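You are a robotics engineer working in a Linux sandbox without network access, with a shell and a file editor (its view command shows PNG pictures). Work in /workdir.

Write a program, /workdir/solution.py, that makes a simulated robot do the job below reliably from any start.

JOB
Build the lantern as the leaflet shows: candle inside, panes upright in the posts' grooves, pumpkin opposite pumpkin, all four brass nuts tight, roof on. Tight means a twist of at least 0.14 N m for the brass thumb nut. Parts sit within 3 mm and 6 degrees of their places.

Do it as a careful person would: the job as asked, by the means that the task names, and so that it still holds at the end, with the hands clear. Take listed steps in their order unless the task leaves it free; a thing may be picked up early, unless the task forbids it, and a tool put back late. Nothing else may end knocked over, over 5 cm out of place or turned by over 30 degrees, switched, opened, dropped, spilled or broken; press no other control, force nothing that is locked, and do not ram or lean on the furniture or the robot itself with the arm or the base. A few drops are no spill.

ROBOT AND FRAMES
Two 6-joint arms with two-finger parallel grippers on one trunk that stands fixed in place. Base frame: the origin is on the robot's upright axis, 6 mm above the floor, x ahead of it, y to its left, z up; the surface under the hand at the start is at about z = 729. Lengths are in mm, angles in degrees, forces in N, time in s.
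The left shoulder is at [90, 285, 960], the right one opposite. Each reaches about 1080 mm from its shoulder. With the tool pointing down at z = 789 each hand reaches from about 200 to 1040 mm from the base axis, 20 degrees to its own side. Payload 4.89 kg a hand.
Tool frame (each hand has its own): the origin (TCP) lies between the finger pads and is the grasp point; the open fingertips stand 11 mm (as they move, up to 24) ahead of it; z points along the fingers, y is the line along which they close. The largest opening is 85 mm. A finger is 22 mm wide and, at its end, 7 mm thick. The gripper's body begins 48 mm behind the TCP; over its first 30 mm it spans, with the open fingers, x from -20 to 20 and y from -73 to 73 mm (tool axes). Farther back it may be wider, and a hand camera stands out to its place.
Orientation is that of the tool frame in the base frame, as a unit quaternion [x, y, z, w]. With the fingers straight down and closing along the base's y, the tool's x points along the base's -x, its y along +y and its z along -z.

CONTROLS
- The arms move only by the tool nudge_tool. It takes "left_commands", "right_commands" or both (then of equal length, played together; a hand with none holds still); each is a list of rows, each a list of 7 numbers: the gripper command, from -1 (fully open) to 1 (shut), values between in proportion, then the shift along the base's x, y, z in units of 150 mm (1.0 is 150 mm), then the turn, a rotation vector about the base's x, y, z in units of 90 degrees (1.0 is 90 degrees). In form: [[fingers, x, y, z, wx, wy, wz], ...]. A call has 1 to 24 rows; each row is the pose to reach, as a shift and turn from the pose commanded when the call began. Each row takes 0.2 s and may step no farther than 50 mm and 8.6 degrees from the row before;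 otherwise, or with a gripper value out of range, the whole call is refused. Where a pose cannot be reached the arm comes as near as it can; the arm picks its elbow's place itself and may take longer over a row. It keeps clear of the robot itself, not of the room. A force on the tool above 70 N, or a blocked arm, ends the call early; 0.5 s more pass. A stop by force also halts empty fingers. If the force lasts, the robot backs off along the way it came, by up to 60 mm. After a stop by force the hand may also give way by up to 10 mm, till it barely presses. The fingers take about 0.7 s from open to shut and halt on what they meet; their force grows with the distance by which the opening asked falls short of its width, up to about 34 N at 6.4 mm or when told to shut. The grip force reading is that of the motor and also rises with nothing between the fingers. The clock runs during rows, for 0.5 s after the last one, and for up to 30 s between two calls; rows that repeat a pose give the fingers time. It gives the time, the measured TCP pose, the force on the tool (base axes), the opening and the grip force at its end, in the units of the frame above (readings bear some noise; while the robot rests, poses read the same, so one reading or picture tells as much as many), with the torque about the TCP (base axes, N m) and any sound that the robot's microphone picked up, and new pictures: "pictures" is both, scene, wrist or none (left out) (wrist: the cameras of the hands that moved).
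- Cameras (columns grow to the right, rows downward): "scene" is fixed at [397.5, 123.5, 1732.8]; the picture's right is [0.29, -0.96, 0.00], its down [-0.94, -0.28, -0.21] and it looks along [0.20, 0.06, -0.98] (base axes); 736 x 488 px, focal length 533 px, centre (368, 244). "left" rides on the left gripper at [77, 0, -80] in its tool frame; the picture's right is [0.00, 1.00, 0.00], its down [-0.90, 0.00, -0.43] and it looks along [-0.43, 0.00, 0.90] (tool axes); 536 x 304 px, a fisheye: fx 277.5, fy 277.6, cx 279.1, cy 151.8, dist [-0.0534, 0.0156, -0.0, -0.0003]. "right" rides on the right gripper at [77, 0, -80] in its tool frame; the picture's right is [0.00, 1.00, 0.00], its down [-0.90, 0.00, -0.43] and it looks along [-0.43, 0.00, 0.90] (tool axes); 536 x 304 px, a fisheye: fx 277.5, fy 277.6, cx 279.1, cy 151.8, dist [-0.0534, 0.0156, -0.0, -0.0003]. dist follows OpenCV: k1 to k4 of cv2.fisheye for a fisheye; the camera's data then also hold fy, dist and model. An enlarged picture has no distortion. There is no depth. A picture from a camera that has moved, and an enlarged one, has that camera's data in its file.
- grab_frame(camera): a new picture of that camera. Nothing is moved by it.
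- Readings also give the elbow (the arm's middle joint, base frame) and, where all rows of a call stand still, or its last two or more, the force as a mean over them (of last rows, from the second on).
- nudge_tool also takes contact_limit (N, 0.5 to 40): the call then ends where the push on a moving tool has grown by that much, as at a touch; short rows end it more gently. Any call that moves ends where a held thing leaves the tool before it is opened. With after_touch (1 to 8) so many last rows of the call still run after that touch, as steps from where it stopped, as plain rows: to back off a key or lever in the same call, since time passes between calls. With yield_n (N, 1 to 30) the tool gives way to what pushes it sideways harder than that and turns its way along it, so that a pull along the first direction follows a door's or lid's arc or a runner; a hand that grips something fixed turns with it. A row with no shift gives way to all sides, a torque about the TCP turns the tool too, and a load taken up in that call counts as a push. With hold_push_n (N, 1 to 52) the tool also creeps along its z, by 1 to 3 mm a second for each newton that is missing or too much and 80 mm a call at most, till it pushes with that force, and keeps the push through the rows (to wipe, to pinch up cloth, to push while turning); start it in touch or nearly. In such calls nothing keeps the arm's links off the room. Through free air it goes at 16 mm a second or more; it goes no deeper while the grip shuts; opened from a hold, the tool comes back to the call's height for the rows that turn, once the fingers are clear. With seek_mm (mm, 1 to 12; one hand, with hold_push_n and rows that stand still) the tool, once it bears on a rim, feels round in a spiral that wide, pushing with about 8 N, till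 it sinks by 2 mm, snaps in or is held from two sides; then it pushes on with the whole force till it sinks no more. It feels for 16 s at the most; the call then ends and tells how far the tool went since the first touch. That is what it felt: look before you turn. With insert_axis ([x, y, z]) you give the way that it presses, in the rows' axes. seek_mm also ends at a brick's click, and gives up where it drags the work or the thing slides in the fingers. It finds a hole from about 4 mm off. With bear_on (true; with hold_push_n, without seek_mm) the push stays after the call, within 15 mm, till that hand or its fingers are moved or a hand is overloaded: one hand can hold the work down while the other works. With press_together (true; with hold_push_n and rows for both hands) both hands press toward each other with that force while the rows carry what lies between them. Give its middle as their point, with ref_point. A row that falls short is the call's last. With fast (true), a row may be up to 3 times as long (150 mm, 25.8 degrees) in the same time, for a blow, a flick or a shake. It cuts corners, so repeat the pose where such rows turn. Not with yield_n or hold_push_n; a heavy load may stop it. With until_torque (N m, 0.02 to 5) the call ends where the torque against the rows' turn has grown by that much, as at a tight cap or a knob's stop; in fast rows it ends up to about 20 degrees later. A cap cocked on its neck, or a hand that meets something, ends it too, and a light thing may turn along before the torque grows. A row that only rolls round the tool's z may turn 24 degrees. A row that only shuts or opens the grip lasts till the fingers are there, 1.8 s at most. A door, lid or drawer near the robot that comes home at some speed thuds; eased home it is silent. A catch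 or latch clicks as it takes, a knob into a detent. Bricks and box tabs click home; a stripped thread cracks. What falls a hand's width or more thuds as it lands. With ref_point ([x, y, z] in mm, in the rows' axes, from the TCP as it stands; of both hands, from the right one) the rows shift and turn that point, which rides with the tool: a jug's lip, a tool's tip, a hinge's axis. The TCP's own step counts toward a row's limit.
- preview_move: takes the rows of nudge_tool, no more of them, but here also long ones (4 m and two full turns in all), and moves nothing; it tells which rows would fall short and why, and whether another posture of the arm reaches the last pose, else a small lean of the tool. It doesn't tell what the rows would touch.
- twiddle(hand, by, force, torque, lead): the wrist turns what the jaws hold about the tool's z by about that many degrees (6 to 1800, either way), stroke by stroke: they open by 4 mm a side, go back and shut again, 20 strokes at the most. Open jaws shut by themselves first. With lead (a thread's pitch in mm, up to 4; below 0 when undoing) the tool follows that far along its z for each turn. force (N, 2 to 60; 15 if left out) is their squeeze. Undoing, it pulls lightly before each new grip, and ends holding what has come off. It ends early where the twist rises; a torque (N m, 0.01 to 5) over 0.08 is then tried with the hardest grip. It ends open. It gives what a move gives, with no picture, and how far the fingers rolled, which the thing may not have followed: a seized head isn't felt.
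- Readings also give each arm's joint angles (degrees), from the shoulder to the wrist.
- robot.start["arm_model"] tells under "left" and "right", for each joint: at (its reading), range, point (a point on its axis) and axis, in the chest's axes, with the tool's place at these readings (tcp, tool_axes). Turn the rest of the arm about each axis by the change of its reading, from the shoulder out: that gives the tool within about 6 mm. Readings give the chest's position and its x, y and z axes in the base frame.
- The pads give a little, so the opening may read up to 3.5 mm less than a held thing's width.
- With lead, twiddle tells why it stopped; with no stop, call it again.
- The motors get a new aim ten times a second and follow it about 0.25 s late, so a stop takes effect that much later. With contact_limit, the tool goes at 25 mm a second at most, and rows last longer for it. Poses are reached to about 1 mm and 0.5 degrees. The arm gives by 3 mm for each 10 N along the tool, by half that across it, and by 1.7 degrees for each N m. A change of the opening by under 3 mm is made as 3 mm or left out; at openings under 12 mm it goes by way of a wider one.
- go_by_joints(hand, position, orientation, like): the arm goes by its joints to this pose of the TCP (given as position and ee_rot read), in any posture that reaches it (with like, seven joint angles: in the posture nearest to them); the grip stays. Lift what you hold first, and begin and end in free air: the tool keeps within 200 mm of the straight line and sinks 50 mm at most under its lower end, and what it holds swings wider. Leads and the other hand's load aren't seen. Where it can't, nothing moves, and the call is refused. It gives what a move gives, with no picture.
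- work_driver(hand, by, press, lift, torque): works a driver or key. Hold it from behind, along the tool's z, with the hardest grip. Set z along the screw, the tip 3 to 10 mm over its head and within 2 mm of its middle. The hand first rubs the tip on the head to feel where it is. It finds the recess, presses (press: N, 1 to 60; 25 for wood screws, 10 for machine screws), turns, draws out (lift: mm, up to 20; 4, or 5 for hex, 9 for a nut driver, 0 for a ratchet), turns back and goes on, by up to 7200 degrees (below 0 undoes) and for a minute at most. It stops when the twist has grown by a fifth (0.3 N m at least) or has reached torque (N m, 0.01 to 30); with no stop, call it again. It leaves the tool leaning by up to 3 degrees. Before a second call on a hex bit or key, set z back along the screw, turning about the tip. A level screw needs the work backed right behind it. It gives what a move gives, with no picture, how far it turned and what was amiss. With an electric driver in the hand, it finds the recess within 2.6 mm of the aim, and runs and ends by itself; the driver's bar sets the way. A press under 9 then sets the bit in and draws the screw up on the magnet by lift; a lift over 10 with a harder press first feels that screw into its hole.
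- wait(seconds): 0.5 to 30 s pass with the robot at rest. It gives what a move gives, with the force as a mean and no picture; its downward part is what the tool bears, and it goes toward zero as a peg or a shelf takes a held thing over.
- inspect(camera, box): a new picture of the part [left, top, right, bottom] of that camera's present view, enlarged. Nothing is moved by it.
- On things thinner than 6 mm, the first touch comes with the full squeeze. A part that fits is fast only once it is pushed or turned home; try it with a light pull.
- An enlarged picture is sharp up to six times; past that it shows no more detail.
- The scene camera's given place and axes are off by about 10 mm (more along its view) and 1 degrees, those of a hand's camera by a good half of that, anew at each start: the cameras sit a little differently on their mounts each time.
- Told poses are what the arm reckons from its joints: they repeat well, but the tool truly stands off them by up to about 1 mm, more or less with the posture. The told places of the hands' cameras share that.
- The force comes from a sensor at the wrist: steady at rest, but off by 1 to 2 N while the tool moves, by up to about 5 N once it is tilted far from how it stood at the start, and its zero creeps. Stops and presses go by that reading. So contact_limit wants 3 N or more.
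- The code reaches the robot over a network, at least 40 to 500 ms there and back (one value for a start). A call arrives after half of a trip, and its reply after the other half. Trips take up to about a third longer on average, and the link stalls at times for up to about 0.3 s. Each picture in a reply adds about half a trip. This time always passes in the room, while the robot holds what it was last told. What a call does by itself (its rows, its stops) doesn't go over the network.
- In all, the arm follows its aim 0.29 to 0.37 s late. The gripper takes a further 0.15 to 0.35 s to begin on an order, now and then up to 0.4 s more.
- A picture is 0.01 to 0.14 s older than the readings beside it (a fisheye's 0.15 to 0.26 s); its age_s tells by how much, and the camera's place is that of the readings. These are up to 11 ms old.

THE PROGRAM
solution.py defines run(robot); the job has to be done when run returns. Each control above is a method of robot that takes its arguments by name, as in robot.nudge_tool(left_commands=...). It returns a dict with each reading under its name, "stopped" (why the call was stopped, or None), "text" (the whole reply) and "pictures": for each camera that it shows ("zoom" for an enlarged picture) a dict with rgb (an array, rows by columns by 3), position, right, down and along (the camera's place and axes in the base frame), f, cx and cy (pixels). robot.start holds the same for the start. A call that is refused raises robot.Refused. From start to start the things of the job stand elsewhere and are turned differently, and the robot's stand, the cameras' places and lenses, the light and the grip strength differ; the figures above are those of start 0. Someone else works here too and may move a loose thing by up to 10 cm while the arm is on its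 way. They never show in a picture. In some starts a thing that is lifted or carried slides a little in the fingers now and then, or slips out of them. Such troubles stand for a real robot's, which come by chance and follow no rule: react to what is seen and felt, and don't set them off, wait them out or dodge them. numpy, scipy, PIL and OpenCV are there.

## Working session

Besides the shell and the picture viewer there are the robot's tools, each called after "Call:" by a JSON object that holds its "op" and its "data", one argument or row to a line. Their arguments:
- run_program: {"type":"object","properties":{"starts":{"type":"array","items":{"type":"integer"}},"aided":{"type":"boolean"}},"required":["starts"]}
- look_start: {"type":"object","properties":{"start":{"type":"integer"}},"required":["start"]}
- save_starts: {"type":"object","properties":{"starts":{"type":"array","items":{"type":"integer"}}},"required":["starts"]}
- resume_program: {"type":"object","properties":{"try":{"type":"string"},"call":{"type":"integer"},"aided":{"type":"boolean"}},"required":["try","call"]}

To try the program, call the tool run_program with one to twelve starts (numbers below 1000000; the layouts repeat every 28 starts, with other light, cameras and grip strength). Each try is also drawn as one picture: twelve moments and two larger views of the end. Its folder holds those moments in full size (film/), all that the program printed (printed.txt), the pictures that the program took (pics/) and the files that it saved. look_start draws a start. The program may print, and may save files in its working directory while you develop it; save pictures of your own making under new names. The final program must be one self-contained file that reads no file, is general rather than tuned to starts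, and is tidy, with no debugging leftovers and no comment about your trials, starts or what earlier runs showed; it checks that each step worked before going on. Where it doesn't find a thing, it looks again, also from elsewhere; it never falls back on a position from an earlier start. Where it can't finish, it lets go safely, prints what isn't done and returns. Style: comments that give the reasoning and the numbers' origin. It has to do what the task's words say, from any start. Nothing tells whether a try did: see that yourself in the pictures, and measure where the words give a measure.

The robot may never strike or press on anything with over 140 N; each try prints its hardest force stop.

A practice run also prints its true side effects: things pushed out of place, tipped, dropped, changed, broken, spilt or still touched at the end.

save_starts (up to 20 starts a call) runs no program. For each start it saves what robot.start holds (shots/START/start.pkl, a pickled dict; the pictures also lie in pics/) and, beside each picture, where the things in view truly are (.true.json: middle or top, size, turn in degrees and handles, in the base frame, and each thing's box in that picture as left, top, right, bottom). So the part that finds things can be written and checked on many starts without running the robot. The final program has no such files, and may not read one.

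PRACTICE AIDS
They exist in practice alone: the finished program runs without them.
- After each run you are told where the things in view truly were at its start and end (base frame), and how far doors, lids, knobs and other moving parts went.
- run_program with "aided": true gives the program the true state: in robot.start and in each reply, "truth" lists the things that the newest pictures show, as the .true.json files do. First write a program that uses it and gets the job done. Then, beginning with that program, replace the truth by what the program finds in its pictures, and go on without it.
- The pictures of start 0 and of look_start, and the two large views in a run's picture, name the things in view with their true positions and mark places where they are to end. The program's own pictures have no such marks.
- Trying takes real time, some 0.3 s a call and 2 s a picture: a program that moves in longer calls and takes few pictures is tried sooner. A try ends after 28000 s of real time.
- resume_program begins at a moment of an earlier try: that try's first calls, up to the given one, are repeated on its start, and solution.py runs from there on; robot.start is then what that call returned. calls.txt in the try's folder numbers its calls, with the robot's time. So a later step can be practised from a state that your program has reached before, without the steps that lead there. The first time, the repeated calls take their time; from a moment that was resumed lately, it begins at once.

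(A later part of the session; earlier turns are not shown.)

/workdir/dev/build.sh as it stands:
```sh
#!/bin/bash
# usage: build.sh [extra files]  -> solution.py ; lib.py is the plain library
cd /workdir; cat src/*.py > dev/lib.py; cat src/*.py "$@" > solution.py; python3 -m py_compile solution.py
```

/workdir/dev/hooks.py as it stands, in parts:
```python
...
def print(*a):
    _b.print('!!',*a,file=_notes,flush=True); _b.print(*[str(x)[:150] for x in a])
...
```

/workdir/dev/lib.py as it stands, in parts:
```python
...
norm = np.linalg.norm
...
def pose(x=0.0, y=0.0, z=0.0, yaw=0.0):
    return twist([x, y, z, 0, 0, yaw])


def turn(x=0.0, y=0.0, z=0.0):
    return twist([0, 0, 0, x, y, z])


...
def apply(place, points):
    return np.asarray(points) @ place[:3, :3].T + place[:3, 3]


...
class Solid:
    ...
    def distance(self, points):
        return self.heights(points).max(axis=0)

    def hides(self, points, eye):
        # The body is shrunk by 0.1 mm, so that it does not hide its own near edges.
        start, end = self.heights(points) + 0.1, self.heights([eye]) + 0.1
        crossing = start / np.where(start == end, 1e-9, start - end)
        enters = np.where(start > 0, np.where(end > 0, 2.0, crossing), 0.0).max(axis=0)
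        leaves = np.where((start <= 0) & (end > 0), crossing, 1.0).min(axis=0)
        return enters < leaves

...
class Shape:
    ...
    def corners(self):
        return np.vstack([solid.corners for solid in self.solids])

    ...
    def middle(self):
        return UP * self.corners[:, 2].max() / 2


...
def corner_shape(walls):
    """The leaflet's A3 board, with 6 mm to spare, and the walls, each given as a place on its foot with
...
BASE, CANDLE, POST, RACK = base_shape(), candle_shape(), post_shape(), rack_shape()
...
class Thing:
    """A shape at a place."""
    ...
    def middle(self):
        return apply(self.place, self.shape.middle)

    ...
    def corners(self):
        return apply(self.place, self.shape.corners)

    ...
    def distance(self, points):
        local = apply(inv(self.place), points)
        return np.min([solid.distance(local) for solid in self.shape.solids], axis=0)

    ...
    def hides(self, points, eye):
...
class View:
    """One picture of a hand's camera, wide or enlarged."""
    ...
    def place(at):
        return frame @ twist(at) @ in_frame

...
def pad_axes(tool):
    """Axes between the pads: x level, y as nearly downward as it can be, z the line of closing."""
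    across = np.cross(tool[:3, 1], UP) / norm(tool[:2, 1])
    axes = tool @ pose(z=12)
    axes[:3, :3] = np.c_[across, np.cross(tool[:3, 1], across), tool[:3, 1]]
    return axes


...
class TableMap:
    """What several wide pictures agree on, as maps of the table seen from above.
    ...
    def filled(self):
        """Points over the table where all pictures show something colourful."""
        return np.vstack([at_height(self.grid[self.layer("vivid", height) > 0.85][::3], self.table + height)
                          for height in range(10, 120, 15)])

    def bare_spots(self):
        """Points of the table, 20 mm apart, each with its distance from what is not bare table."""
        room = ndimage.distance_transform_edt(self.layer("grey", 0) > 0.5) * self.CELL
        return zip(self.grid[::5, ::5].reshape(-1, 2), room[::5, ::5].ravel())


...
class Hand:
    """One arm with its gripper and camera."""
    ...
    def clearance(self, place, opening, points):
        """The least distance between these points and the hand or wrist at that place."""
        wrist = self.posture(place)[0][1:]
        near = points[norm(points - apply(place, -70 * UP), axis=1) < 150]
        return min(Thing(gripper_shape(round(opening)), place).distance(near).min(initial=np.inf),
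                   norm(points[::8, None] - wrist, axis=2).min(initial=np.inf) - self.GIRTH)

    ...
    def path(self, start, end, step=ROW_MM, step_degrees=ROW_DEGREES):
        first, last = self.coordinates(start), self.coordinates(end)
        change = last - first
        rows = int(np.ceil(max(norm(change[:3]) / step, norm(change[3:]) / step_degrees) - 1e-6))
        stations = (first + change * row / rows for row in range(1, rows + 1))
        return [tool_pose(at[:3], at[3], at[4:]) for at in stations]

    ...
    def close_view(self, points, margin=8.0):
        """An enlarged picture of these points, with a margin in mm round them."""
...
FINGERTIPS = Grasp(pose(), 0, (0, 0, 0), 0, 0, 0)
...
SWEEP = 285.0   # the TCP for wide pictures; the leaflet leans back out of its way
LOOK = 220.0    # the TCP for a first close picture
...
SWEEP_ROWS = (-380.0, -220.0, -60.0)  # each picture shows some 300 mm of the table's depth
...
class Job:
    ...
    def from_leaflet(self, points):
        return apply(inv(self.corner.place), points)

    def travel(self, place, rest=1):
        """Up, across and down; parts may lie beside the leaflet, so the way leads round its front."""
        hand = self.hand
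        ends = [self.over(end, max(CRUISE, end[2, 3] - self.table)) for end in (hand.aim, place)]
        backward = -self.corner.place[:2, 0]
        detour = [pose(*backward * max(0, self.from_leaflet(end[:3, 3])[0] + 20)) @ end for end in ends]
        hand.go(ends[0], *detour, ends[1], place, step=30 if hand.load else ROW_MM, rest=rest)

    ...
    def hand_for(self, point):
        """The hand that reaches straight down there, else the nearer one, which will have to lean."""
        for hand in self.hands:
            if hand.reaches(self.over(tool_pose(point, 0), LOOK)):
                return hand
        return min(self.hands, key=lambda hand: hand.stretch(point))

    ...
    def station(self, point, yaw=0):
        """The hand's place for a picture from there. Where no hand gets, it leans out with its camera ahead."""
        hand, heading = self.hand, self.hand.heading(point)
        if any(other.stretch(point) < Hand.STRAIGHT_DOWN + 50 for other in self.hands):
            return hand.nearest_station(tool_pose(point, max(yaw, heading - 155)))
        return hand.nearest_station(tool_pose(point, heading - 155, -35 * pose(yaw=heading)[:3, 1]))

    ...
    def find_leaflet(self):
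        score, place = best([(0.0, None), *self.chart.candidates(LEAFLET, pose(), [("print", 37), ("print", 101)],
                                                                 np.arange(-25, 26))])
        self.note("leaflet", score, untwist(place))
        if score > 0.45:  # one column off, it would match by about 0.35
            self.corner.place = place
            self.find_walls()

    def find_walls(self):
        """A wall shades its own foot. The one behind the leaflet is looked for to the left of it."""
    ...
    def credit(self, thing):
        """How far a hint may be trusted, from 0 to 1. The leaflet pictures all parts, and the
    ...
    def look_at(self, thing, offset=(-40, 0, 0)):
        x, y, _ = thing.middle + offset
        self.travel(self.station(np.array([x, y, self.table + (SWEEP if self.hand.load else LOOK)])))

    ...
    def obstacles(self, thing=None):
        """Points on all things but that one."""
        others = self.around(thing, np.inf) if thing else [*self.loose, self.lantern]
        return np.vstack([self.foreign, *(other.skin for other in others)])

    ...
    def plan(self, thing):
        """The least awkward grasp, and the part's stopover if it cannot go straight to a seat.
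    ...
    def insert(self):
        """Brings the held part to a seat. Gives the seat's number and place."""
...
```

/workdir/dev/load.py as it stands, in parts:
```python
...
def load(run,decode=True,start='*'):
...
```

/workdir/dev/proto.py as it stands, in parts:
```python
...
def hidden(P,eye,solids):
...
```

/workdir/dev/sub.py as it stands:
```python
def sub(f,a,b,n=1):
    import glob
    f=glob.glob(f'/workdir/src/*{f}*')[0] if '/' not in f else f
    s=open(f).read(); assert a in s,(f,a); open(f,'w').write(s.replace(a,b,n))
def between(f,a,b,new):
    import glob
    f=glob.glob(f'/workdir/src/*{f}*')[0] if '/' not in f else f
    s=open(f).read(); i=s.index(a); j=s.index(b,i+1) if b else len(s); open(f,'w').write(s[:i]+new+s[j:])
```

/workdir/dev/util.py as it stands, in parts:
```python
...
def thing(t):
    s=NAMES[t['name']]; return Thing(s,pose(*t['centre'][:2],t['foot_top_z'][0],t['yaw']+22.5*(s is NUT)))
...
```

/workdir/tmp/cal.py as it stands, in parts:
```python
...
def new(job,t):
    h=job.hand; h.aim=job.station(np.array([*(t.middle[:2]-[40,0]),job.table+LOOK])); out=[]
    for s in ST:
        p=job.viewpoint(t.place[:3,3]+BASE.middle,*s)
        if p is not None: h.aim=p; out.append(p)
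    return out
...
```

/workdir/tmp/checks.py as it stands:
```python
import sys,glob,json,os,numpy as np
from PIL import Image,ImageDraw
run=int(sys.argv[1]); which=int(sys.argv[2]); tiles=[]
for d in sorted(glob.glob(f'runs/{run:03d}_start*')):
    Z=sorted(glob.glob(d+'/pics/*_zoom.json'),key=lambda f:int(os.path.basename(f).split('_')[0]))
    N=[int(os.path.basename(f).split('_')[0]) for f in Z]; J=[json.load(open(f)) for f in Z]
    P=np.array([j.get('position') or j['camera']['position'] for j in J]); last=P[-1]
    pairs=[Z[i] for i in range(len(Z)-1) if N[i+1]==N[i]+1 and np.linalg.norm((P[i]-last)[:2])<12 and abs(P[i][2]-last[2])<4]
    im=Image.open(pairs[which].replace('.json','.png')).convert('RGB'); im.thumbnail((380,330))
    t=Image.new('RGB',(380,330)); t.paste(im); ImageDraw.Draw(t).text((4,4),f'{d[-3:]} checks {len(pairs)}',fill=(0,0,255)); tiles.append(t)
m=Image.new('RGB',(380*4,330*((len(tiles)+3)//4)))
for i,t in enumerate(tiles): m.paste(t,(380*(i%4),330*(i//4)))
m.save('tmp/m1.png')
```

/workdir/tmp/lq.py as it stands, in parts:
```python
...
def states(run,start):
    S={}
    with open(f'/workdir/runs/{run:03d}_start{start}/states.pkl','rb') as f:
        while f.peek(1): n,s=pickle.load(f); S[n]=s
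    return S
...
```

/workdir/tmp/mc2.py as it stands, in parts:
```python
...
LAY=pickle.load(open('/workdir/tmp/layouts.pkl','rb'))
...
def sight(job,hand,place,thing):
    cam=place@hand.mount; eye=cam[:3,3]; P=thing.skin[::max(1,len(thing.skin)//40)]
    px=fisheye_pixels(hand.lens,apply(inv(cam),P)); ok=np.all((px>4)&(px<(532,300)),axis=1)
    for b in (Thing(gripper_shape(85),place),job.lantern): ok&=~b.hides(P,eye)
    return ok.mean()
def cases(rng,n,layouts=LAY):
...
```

```bash
cd /workdir && sed -n 1,110p src/25_fit.py; grep -n "def hides" -A14 src/10_geometry.py
```

```text
# ---------------------------------------------------------------- measuring

# How far a thing may be from where it is expected: x, y, z, then turns about them.
ON_TABLE = (8, 8, 0.2, 0.05, 0.05, 10)
LEANING = (8, 8, 0.5, 1.5, 1.5, 10)
ASKEW = (5, 5, 5, 8, 8, 8)
ARM_ERROR = (0.7, 0.7, 0.7, 0.3, 0.3, 0.3)  # between pictures from different places
# A held part, in the pads' axes: as gripped, once it has slid, once it has been knocked, and its foot.
AS_GRIPPED = (1.5, 0.05, 0.3, 0.3, 1, 0.02)
SLID = (0.05, 3, 0.3, 0.3, 1, 0.02)
KNOCKED = (3, 3, 0.3, 0.3, 1, 5)
FOOT_ASIDE = (0.7, 0.02, 0.3, 0.02, 0.02, 0.02)
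MOUNT_DOUBT = (6, 6, 10, 0.6, 0.6, 0.6)  # a hand's camera on its mount


def fit(views, thing, doubt, blockers=(), frame=None):
    """Moves a thing till its edges lie on those in the pictures.

    doubt holds the standard deviations of its place, in the axes of frame (else upright
    axes at its middle). Gives the share of the edges that were met, and the new place.
    """
    sights = [(view, *view.visible_edges(thing, blockers)) for view in views]
    sights = [sight for sight in sights if len(sight[1]) >= 10]
    if not sights:
        return 0.0, thing.place
    frame = pose(*thing.middle) if frame is None else frame
    in_frame, stiffness, state = inv(frame) @ thing.place, np.power(doubt, -2.0), np.zeros(6)

    def place(at):
        return frame @ twist(at) @ in_frame

    def measure(reach, view, points, tangents):
        pixels, normals = view.outline(place(state), points, tangents)
        nudged = np.array([view.pixels(apply(place(state + 0.01 * step), points)) for step in np.eye(6)])
        return (*view.nearest_edges(pixels, normals, reach), ((nudged - pixels) * normals).sum(axis=2).T / 0.01)

    for reach in (7, 5, 3, 3):  # pixels
        offsets, trust, slopes = map(np.concatenate, zip(*(measure(reach, *sight) for sight in sights)))
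        change = np.zeros(6)
        for tolerance in np.geomspace(reach / 2, reach / 6, 6):
            # Neighbouring points share their errors, hence the weight of only a half each.
            weights = 0.5 * trust / (1 + ((offsets - slopes @ change) / tolerance) ** 2)
            change = np.linalg.solve(slopes.T * weights @ slopes + np.diag(stiffness),
                                     slopes.T * weights @ offsets - state * stiffness)
        state += change
    met = (trust > 0.1) * np.exp(-((offsets - slopes @ change) / 1.5) ** 2)
    return float(met.mean()), place(state)


def search(view, thing, span, turns, blockers=(), frame=None, count=5):
    """Likely places of a thing that may have slid by span along the x and y of frame
    (else of the table) and turned about its z by one of turns. Best first."""
    frame = pose(*thing.middle) if frame is None else frame
    scale = view.scale(thing.middle)
    step = max(4 / scale, span / 16)
    blur = np.ones((int(step * scale) // 2 * 2 + 1,) * 2)  # no edge may fall between two steps
    maps = np.array([cv2.blur(cv2.dilate(layer, blur), (3, 3)) for layer in view.edge_maps])
    maps[:, [0, -1]] = maps[:, :, [0, -1]] = 0
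    line = np.arange(-round(span / step), round(span / step) + 1) * step
    shifts = np.array(list(itertools.product(line, line, [0.0])))
    found = []
    for angle in turns:
        place = frame @ turn(z=angle) @ inv(frame) @ thing.place
        points, tangents = view.visible_edges(Thing(thing.shape, place), blockers)
        if len(points) < 10:
            continue
        pixels, normals = view.outline(place, points, tangents)
        direction = np.round(np.arctan2(normals[:, 1], normals[:, 0]) / np.pi * EDGE_DIRECTIONS).astype(int)
        drift = [view.pixels(apply(place, points) + frame[:3, axis]) - pixels for axis in (0, 1)]
        moved = (pixels + 0.5 + np.tensordot(shifts[:, :2], drift, 1)).astype(int)
        moved = moved.clip(0, np.array(maps.shape[:0:-1]) - 1)
        scores = maps[direction % EDGE_DIRECTIONS, moved[..., 1], moved[..., 0]].mean(axis=1)
        found.append((scores.max(), pose(*frame[:3, :3] @ shifts[scores.argmax()]) @ place))
    places = []
    for _, place in sorted(found, key=lambda entry: -entry[0]):
        if all(abs(apply(place - other, thing.shape.corners)).max() > 2.5 for other in places):
            places.append(place)
    return places[:count]


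def search_askew(views, thing, blockers, tries=4):
    """Places near the thing's, in any attitude, where its outline covers its colour in all views."""
    shape, gains = thing.shape, []
    for view in views:
        paint = ndimage.binary_fill_holes(view.coloured(shape.colour))
        alike = view.covered_by(other for other in blockers if other.shape.colour == shape.colour)
        hidden = view.covered_by(other for other in blockers if other.shape is not RACK)
        gain = np.where(paint, 1 - alike, 0.7 * hidden - 1) / view.scale(thing.middle) ** 2
        gains.append(cv2.GaussianBlur(gain.astype(np.float32), (0, 0), view.scale(thing.middle)))
    faces = np.concatenate([solid.triangles for solid in shape.solids]) - shape.middle
    shares = (np.array([(i, j, 5 - i - j) for i in range(6) for j in range(6 - i)]) + 1 / 3) / 6

    def loss(states):
        turns = Rotation.from_rotvec(states[3:].T, degrees=True).as_matrix()
        placed = np.einsum("nij,fcj->nfci", turns, faces) + (thing.middle + states[:3].T)[:, None, None]
        total = 0.0
        for view, gain in zip(views, gains):
            corners = view.pixels(placed)
            areas = abs(np.linalg.det(corners[:, :, 1:] - corners[:, :, :1]))
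            gained = sample(gain, (shares @ corners).reshape(len(placed), -1, 2))
            total -= (areas * gained.reshape(*areas.shape, -1).mean(axis=2)).sum(axis=1)
        return total

    bounds = [(-45, 45)] * 3 + [(-180, 180)] * 3
    results = [optimize.differential_evolution(loss, bounds, maxiter=150, popsize=25, recombination=0.9, seed=seed,
                                               polish=False, updating="deferred", vectorized=True)
               for seed in range(tries)]
    return [pose(*thing.middle) @ twist(result.x) @ pose(*-shape.middle) for result in results]


93:    def hides(self, points, eye):
94-        # The body is shrunk by 0.1 mm, so that it does not hide its own near edges.
95-        start, end = self.heights(points) + 0.1, self.heights([eye]) + 0.1
96-        crossing = start / np.where(start == end, 1e-9, start - end)
97-        enters = np.where(start > 0, np.where(end > 0, 2.0, crossing), 0.0).max(axis=0)
98-        leaves = np.where((start <= 0) & (end > 0), crossing, 1.0).min(axis=0)
99-        return enters < leaves
100-
101-    def skin(self, spacing):
102-        """Points all over the surface, about that far apart."""
103-        points = []
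104-        for triangle in self.triangles:
105-            n = int(norm(triangle - np.roll(triangle, 1, axis=0), axis=1).max() / spacing) + 1
106-            shares = [(i, j, n - i - j) for i in range(n + 1) for j in range(n + 1 - i)]
107-            points.append(np.array(shares) @ triangle / n)
--
403:    def hides(self, points, eye):
404-        to_local = inv(self.place)
405-        points, eye = apply(to_local, points), apply(to_local, eye)
406-        hidden = np.zeros(len(points), bool)
407-        for solid in self.shape.solids:
408-            if solid.distance(eye) > 15:  # nearer than that is only the camera's own housing
409-                hidden |= solid.hides(points, eye)
410-        return hidden
411-
412-
```

```bash
cd /workdir && PYTHONPATH=dev python3 - <<'EOF'
from sub import sub,between
sub('40_','''    def look_at(self, thing, offset=(-40, 0, 0)):
        x, y, _ = thing.middle + offset
        self.travel(self.station(np.array([x, y, self.table + (SWEEP if self.hand.load else LOOK)])))
''','''    def lookout(self, thing, offset=LOOKOUTS[0]):
        return self.station(np.r_[thing.middle[:2] + offset, self.table + (SWEEP if self.hand.load else LOOK)])

    def lookouts(self, thing):
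        """Places for pictures from several sides; those where the lantern is in the way come last."""
        return sorted((self.lookout(thing, offset) for offset in LOOKOUTS),
                      key=lambda place: self.lantern.hides(thing.corners, (place @ self.hand.mount)[:3, 3]).mean() > 0.5)
''')
sub('40_','''                self.look_at(thing)
                view = self.hand.close_view(thing.corners, 30)''','''                self.travel(self.lookout(thing))
                view = self.hand.close_view(thing.corners, 30)''')
sub('40_','''        self.look_at(thing)
        views = [hand''','''        lookouts = self.lookouts(thing)
        self.travel(lookouts[0])
        views = [hand''')
sub('40_','''            for offset in ((-20, 110, 0), (80, 0, 0), (-20, -110, 0)):
                self.look_at(thing, offset)
''','''            for lookout in lookouts[1:4]:
                self.travel(lookout)
''')
sub('40_','''            self.look_at(Thing(BASE, pose(y=aside) @ self.lantern.place))
''','''            self.travel(self.lookout(Thing(BASE, pose(y=aside) @ self.lantern.place)))
''')
sub('40_','''MAX_LEAN = 56.0''','''# The TCP's places from a thing's, for close pictures of it; the camera is 77 mm behind the TCP.
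LOOKOUTS = ((-40, 0), (-20, 110), (80, 0), (-20, -110), (60, -110), (40, 0), (60, 110))
MAX_LEAN = 56.0''')
EOF
grep -n "look_at" src/*.py; dev/build.sh; cp tmp/solution_049.py solution.py
python3 - <<'EOF'
import pickle,glob,sys
sys.path.insert(0,'/workdir/dev')
from lib import *
L=pickle.load(open('tmp/layouts.pkl','rb'))
for f in sorted(glob.glob('runs/02[2-7]*/states.pkl')):
    s=int(f.split('start')[1].split('/')[0])
    if s%28 in L or s==80: continue
    n,st=pickle.load(open(f,'rb'))
    if 'corner' not in st: print('no corner',f); continue
    V=[]
    for p,side in st['views']:
        h=Hand.__new__(Hand); h.facing=np.eye(4); h.__dict__.update(st['hands'][side]); h.load=None
        v=View(dict(p,rgb=cv2.imdecode(p['rgb'],1)),h); v.opening=85; V.append(v)
    j=Job.__new__(Job); j.walls=[turn(z=90)@pose(490),pose(185)]; j.corner=Thing(None,st['corner']); j.chart=TableMap(V,st['table'])
    j.note=lambda *a:None; j.find_walls()
    L[s%28]=dict(corner=st['corner'],walls=j.walls,table=st['table'],start=s,filled=j.chart.filled(),bare=list(j.chart.bare_spots())); print(s%28,f)
pickle.dump(L,open('tmp/layouts.pkl','wb')); print(set(range(28))-set(L))
try: print(type(pickle.load(open('tmp/leaflets.pkl','rb'))), list(pickle.load(open('tmp/leaflets.pkl','rb')))[:30])
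except Exception as e: print(e)
EOF
```

```text
no corner runs/022_start24/states.pkl
8 runs/024_start64/states.pkl
10 runs/024_start66/states.pkl
{24, 12}
<class 'dict'> [18, 19, 20, 21, 22, 23, 24, 25, 5, 6, 7, 8, 9, 10, 11, 12, 14, 15, 16, 17, 1, 2, 3, 4, 0, 13]
```

```bash
cd /workdir && python3 - <<'EOF'
import pickle,glob,sys
sys.path.insert(0,'/workdir/dev')
from lib import *
L=pickle.load(open('tmp/layouts.pkl','rb')); LF=pickle.load(open('tmp/leaflets.pkl','rb'))
for s,f in ((24,'runs/022_start24/states.pkl'),(12,'runs/020_start12/states.pkl')):
    n,st=pickle.load(open(f,'rb')); V=[]; c=LF[s]
    c=c if getattr(c,'shape',0)==(4,4) else [x for x in c if getattr(x,'shape',0)==(4,4)][0]
    for p,side in st['views']:
        h=Hand.__new__(Hand); h.facing=np.eye(4); h.__dict__.update(st['hands'][side]); h.load=None
        v=View(dict(p,rgb=cv2.imdecode(p['rgb'],1)),h); v.opening=85; V.append(v)
    j=Job.__new__(Job); j.walls=[turn(z=90)@pose(490),pose(185)]; j.corner=Thing(None,c); j.chart=TableMap(V,st['table'])
    j.note=print; j.find_leaflet()
    L[s]=dict(corner=j.corner.place,walls=j.walls,table=st['table'],start=s,filled=j.chart.filled(),bare=list(j.chart.bare_spots()))
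pickle.dump(L,open('tmp/layouts.pkl','wb'))
EOF
cat > tmp/mc3.py <<'EOF'
import sys; sys.path.insert(0,'/workdir/tmp')
from cal import *
def sweep_weight(job,t,attempt):
    job.hand=h=job.builder; ahead, aside, yaw = [(0, 0, 0), (0, 0, -180), (-60, -120, 0)][attempt % 3]; w=0; n=0
    key=('st',attempt)
    if key not in job.__dict__: job.__dict__[key]=[job.station(apply(job.corner.place,(x+ahead,y+aside,SWEEP)),yaw) for x in SWEEP_ROWS for y in np.linspace(270,-270,4+attempt%2)]
    for p in job.__dict__[key]:
        if sight(job,h,p,t)>.6 and not Thing(corner_shape([]),job.corner.place).hides([t.middle],(p@h.mount)[:3,3])[0]: w+=min(1,300/norm(t.middle-(p@h.mount)[:3,3]))**3; n+=1
    return n,w
rng=np.random.default_rng(int(sys.argv[1])); N=0; right=0
for l,job,t in cases(rng,int(sys.argv[2]),sorted(LAY)[int(sys.argv[1])%2::2]):
    N+=1; why=[]; W=[sweep_weight(job,t,a) for a in range(3)]
    if max(w for n,w in W)<.3: why.append('sweep '+str([(n,round(float(w),2)) for n,w in W]))
    h=job.hand=job.hand_for(t.middle)
    if h is not job.builder:
        right+=1; n=len(new(job,t))
        if n<9: why.append(f'stations {n}')
    v=sight(job,h,job.lookouts(t)[0],t)
    if v<.6: why.append(f'sight {v:.2f}')
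    if job.credit(t)<.5: why.append(f'credit {job.credit(t):.2f}')
    g,so=job.plan(t)
    if g is FINGERTIPS: why.append('no grasp')
    else:
        c=h.clearance(t.place@g.place,g.opening,job.obstacles(t))
        if c<3: why.append(f'clearance {c:.1f}')
        p=t.place@g.place; p=pose(*-(35+max(-10,t.corners[:,2].max()-p[2,3]))*pad_axes(p)[:3,1])@p
        hid=job.lantern.hides(t.corners,(p@h.mount)[:3,3]).mean()
        if hid>.4: why.append(f'hidden at pick {hid:.2f}')
    if why: print(l,t.shape.name,h.side,t.middle[:2].round(),job.from_leaflet(t.middle)[:2].round(),f'gap {t.distance(job.obstacles(t)).min():.0f} corner {job.corner.distance(t.corners).min():.0f}',*why,flush=True)
print(N,'cases',right,'right')
EOF
(time python3 tmp/mc3.py 0 10 > tmp/o1.txt 2>&1) 2>&1 | grep real & python3 tmp/mc3.py 1 10 > tmp/o2.txt 2>&1; wait; cat tmp/o1.txt tmp/o2.txt
```

```text
real	3m38.856s
0 nut left [ 521. -270.] [-283. -484.] gap 47 corner 258 credit 0.45
6 nut right [ 937. -212.] [ 162. -270.] gap 154 corner 18 no grasp
6 nut right [ 943. -209.] [ 167. -267.] gap 159 corner 12 no grasp
6 nut right [ 948. -193.] [ 172. -251.] gap 169 corner 8 no grasp
10 nut left [786. 193.] [-20.   4.] gap 48 corner 4 clearance -14.9 hidden at pick 1.00
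10 nut left [765. 199.] [-40.  10.] gap 29 corner 20 sight 0.49
13 candle right [938. -92.] [ 140. -243.] gap 159 corner 8 clearance 0.4
21 nut left [757. -20.] [ -36. -226.] gap 24 corner 16 clearance -5.5
21 nut left [741. -40.] [ -52. -245.] gap 13 corner 30 clearance -1.2
23 nut right [ 815. -191.] [  16. -472.] gap 40 corner 201 credit 0.49
23 nut right [ 813. -203.] [  14. -483.] gap 34 corner 203 credit 0.45
992 cases 84 right
5 nut right [ 679. -347.] [-110. -420.] gap 15 corner 194 clearance 0.6
9 post left [544. 428.] [-241.  285.] gap 14 corner 176 clearance 1.9
9 nut left [591.  74.] [-206.  -71.] gap 12 corner 154 clearance 0.9
14 nut left [873.  26.] [  48. -232.] gap 151 corner 6 no grasp
16 nut right [ 738. -203.] [-134. -477.] gap 23 corner 252 credit 0.47 clearance -3.4
16 nut right [ 727. -206.] [-145. -479.] gap 32 corner 253 credit 0.47 clearance -6.5
20 nut left [844.   1.] [  10. -235.] gap 48 corner 9 clearance 1.7
20 nut left [881.   4.] [  48. -237.] gap 84 corner 11 no grasp
20 nut left [882.   6.] [  48. -234.] gap 84 corner 8 no grasp
27 nut left [567. -56.] [-185. -200.] gap 14 corner 136 clearance 2.2
1014 cases 51 rightTraceback (most recent call last):
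  File "<stdin>", line 7, in <module>
IndexError: list index out of range
```

```bash
cd /workdir && python3 - <<'EOF'
import pickle,glob,sys
sys.path.insert(0,'/workdir/dev')
from lib import *
L=pickle.load(open('tmp/layouts.pkl','rb'))
for s,f in ((24,'runs/022_start24/states.pkl'),(12,'runs/020_start12/states.pkl')):
    n,st=pickle.load(open(f,'rb')); V=[]
    for p,side in st['views']:
        h=Hand.__new__(Hand); h.facing=np.eye(4); h.__dict__.update(st['hands'][side]); h.load=None
        v=View(dict(p,rgb=cv2.imdecode(p['rgb'],1)),h); v.opening=85; V.append(v)
    j=Job.__new__(Job); j.walls=[turn(z=90)@pose(490),pose(185)]; j.corner=Thing(None,pose()); j.chart=TableMap(V,st['table'])
    j.note=print; j.find_leaflet()
    L[s]=dict(corner=j.corner.place,walls=j.walls,table=st['table'],start=s,filled=j.chart.filled(),bare=list(j.chart.bare_spots()))
pickle.dump(L,open('tmp/layouts.pkl','wb'))
EOF
sed 's/sorted(LAY)\[int(sys.argv\[1\])%2::2\]/[12,24]/' tmp/mc3.py > tmp/mc4.py; python3 tmp/mc4.py 0 25; python3 dev/final.py
```

```text
leaflet 0.5766335725784302 [956.43494396 448.61168266 735.41059037   0.           0.
  -7.        ]
wall 0.083957374 552.0 89.5
wall 0.118373044 223.99999999999997 -0.5
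leaflet 0.57635498046875 [778.06225516 224.83668182 728.59552478   0.           0.
   6.        ]
wall 0.18641327 552.0 85.5
wall 0.2624609 241.99999999999997 -4.5
24 nut left [832. 461.] [-125.   -3.] gap 16 corner 88 clearance 2.3
24 roof left [613.   7.] [-287. -480.] gap 29 corner 238 credit 0.46
384 cases 23 right
2144 lines; long: [(1479, 121)]
```

```bash
cd /workdir && PYTHONPATH=dev python3 - <<'EOF'
from sub import sub
sub('40_','''        return sorted((self.lookout(thing, offset) for offset in LOOKOUTS),
                      key=lambda place: self.lantern.hides(thing.corners, (place @ self.hand.mount)[:3, 3]).mean() > 0.5)
''','''        def hidden(place):
            return self.lantern.hides(thing.corners, (place @ self.hand.mount)[:3, 3]).mean() > 0.5

        return sorted((self.lookout(thing, offset) for offset in LOOKOUTS), key=hidden)
''')
EOF
python3 dev/final.py && cp solution.py tmp/solution_050.py && rm -rf tmp/src_050 && cp -r src tmp/src_050; python3 tmp/checks.py 49 -7
```

```text
2146 lines; long: []Traceback (most recent call last):
  File "/workdir/tmp/checks.py", line 9, in <module>
    im=Image.open(pairs[which].replace('.json','.png')).convert('RGB'); im.thumbnail((380,330))
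                  ~~~~~^^^^^^^
IndexError: list index out of range
```

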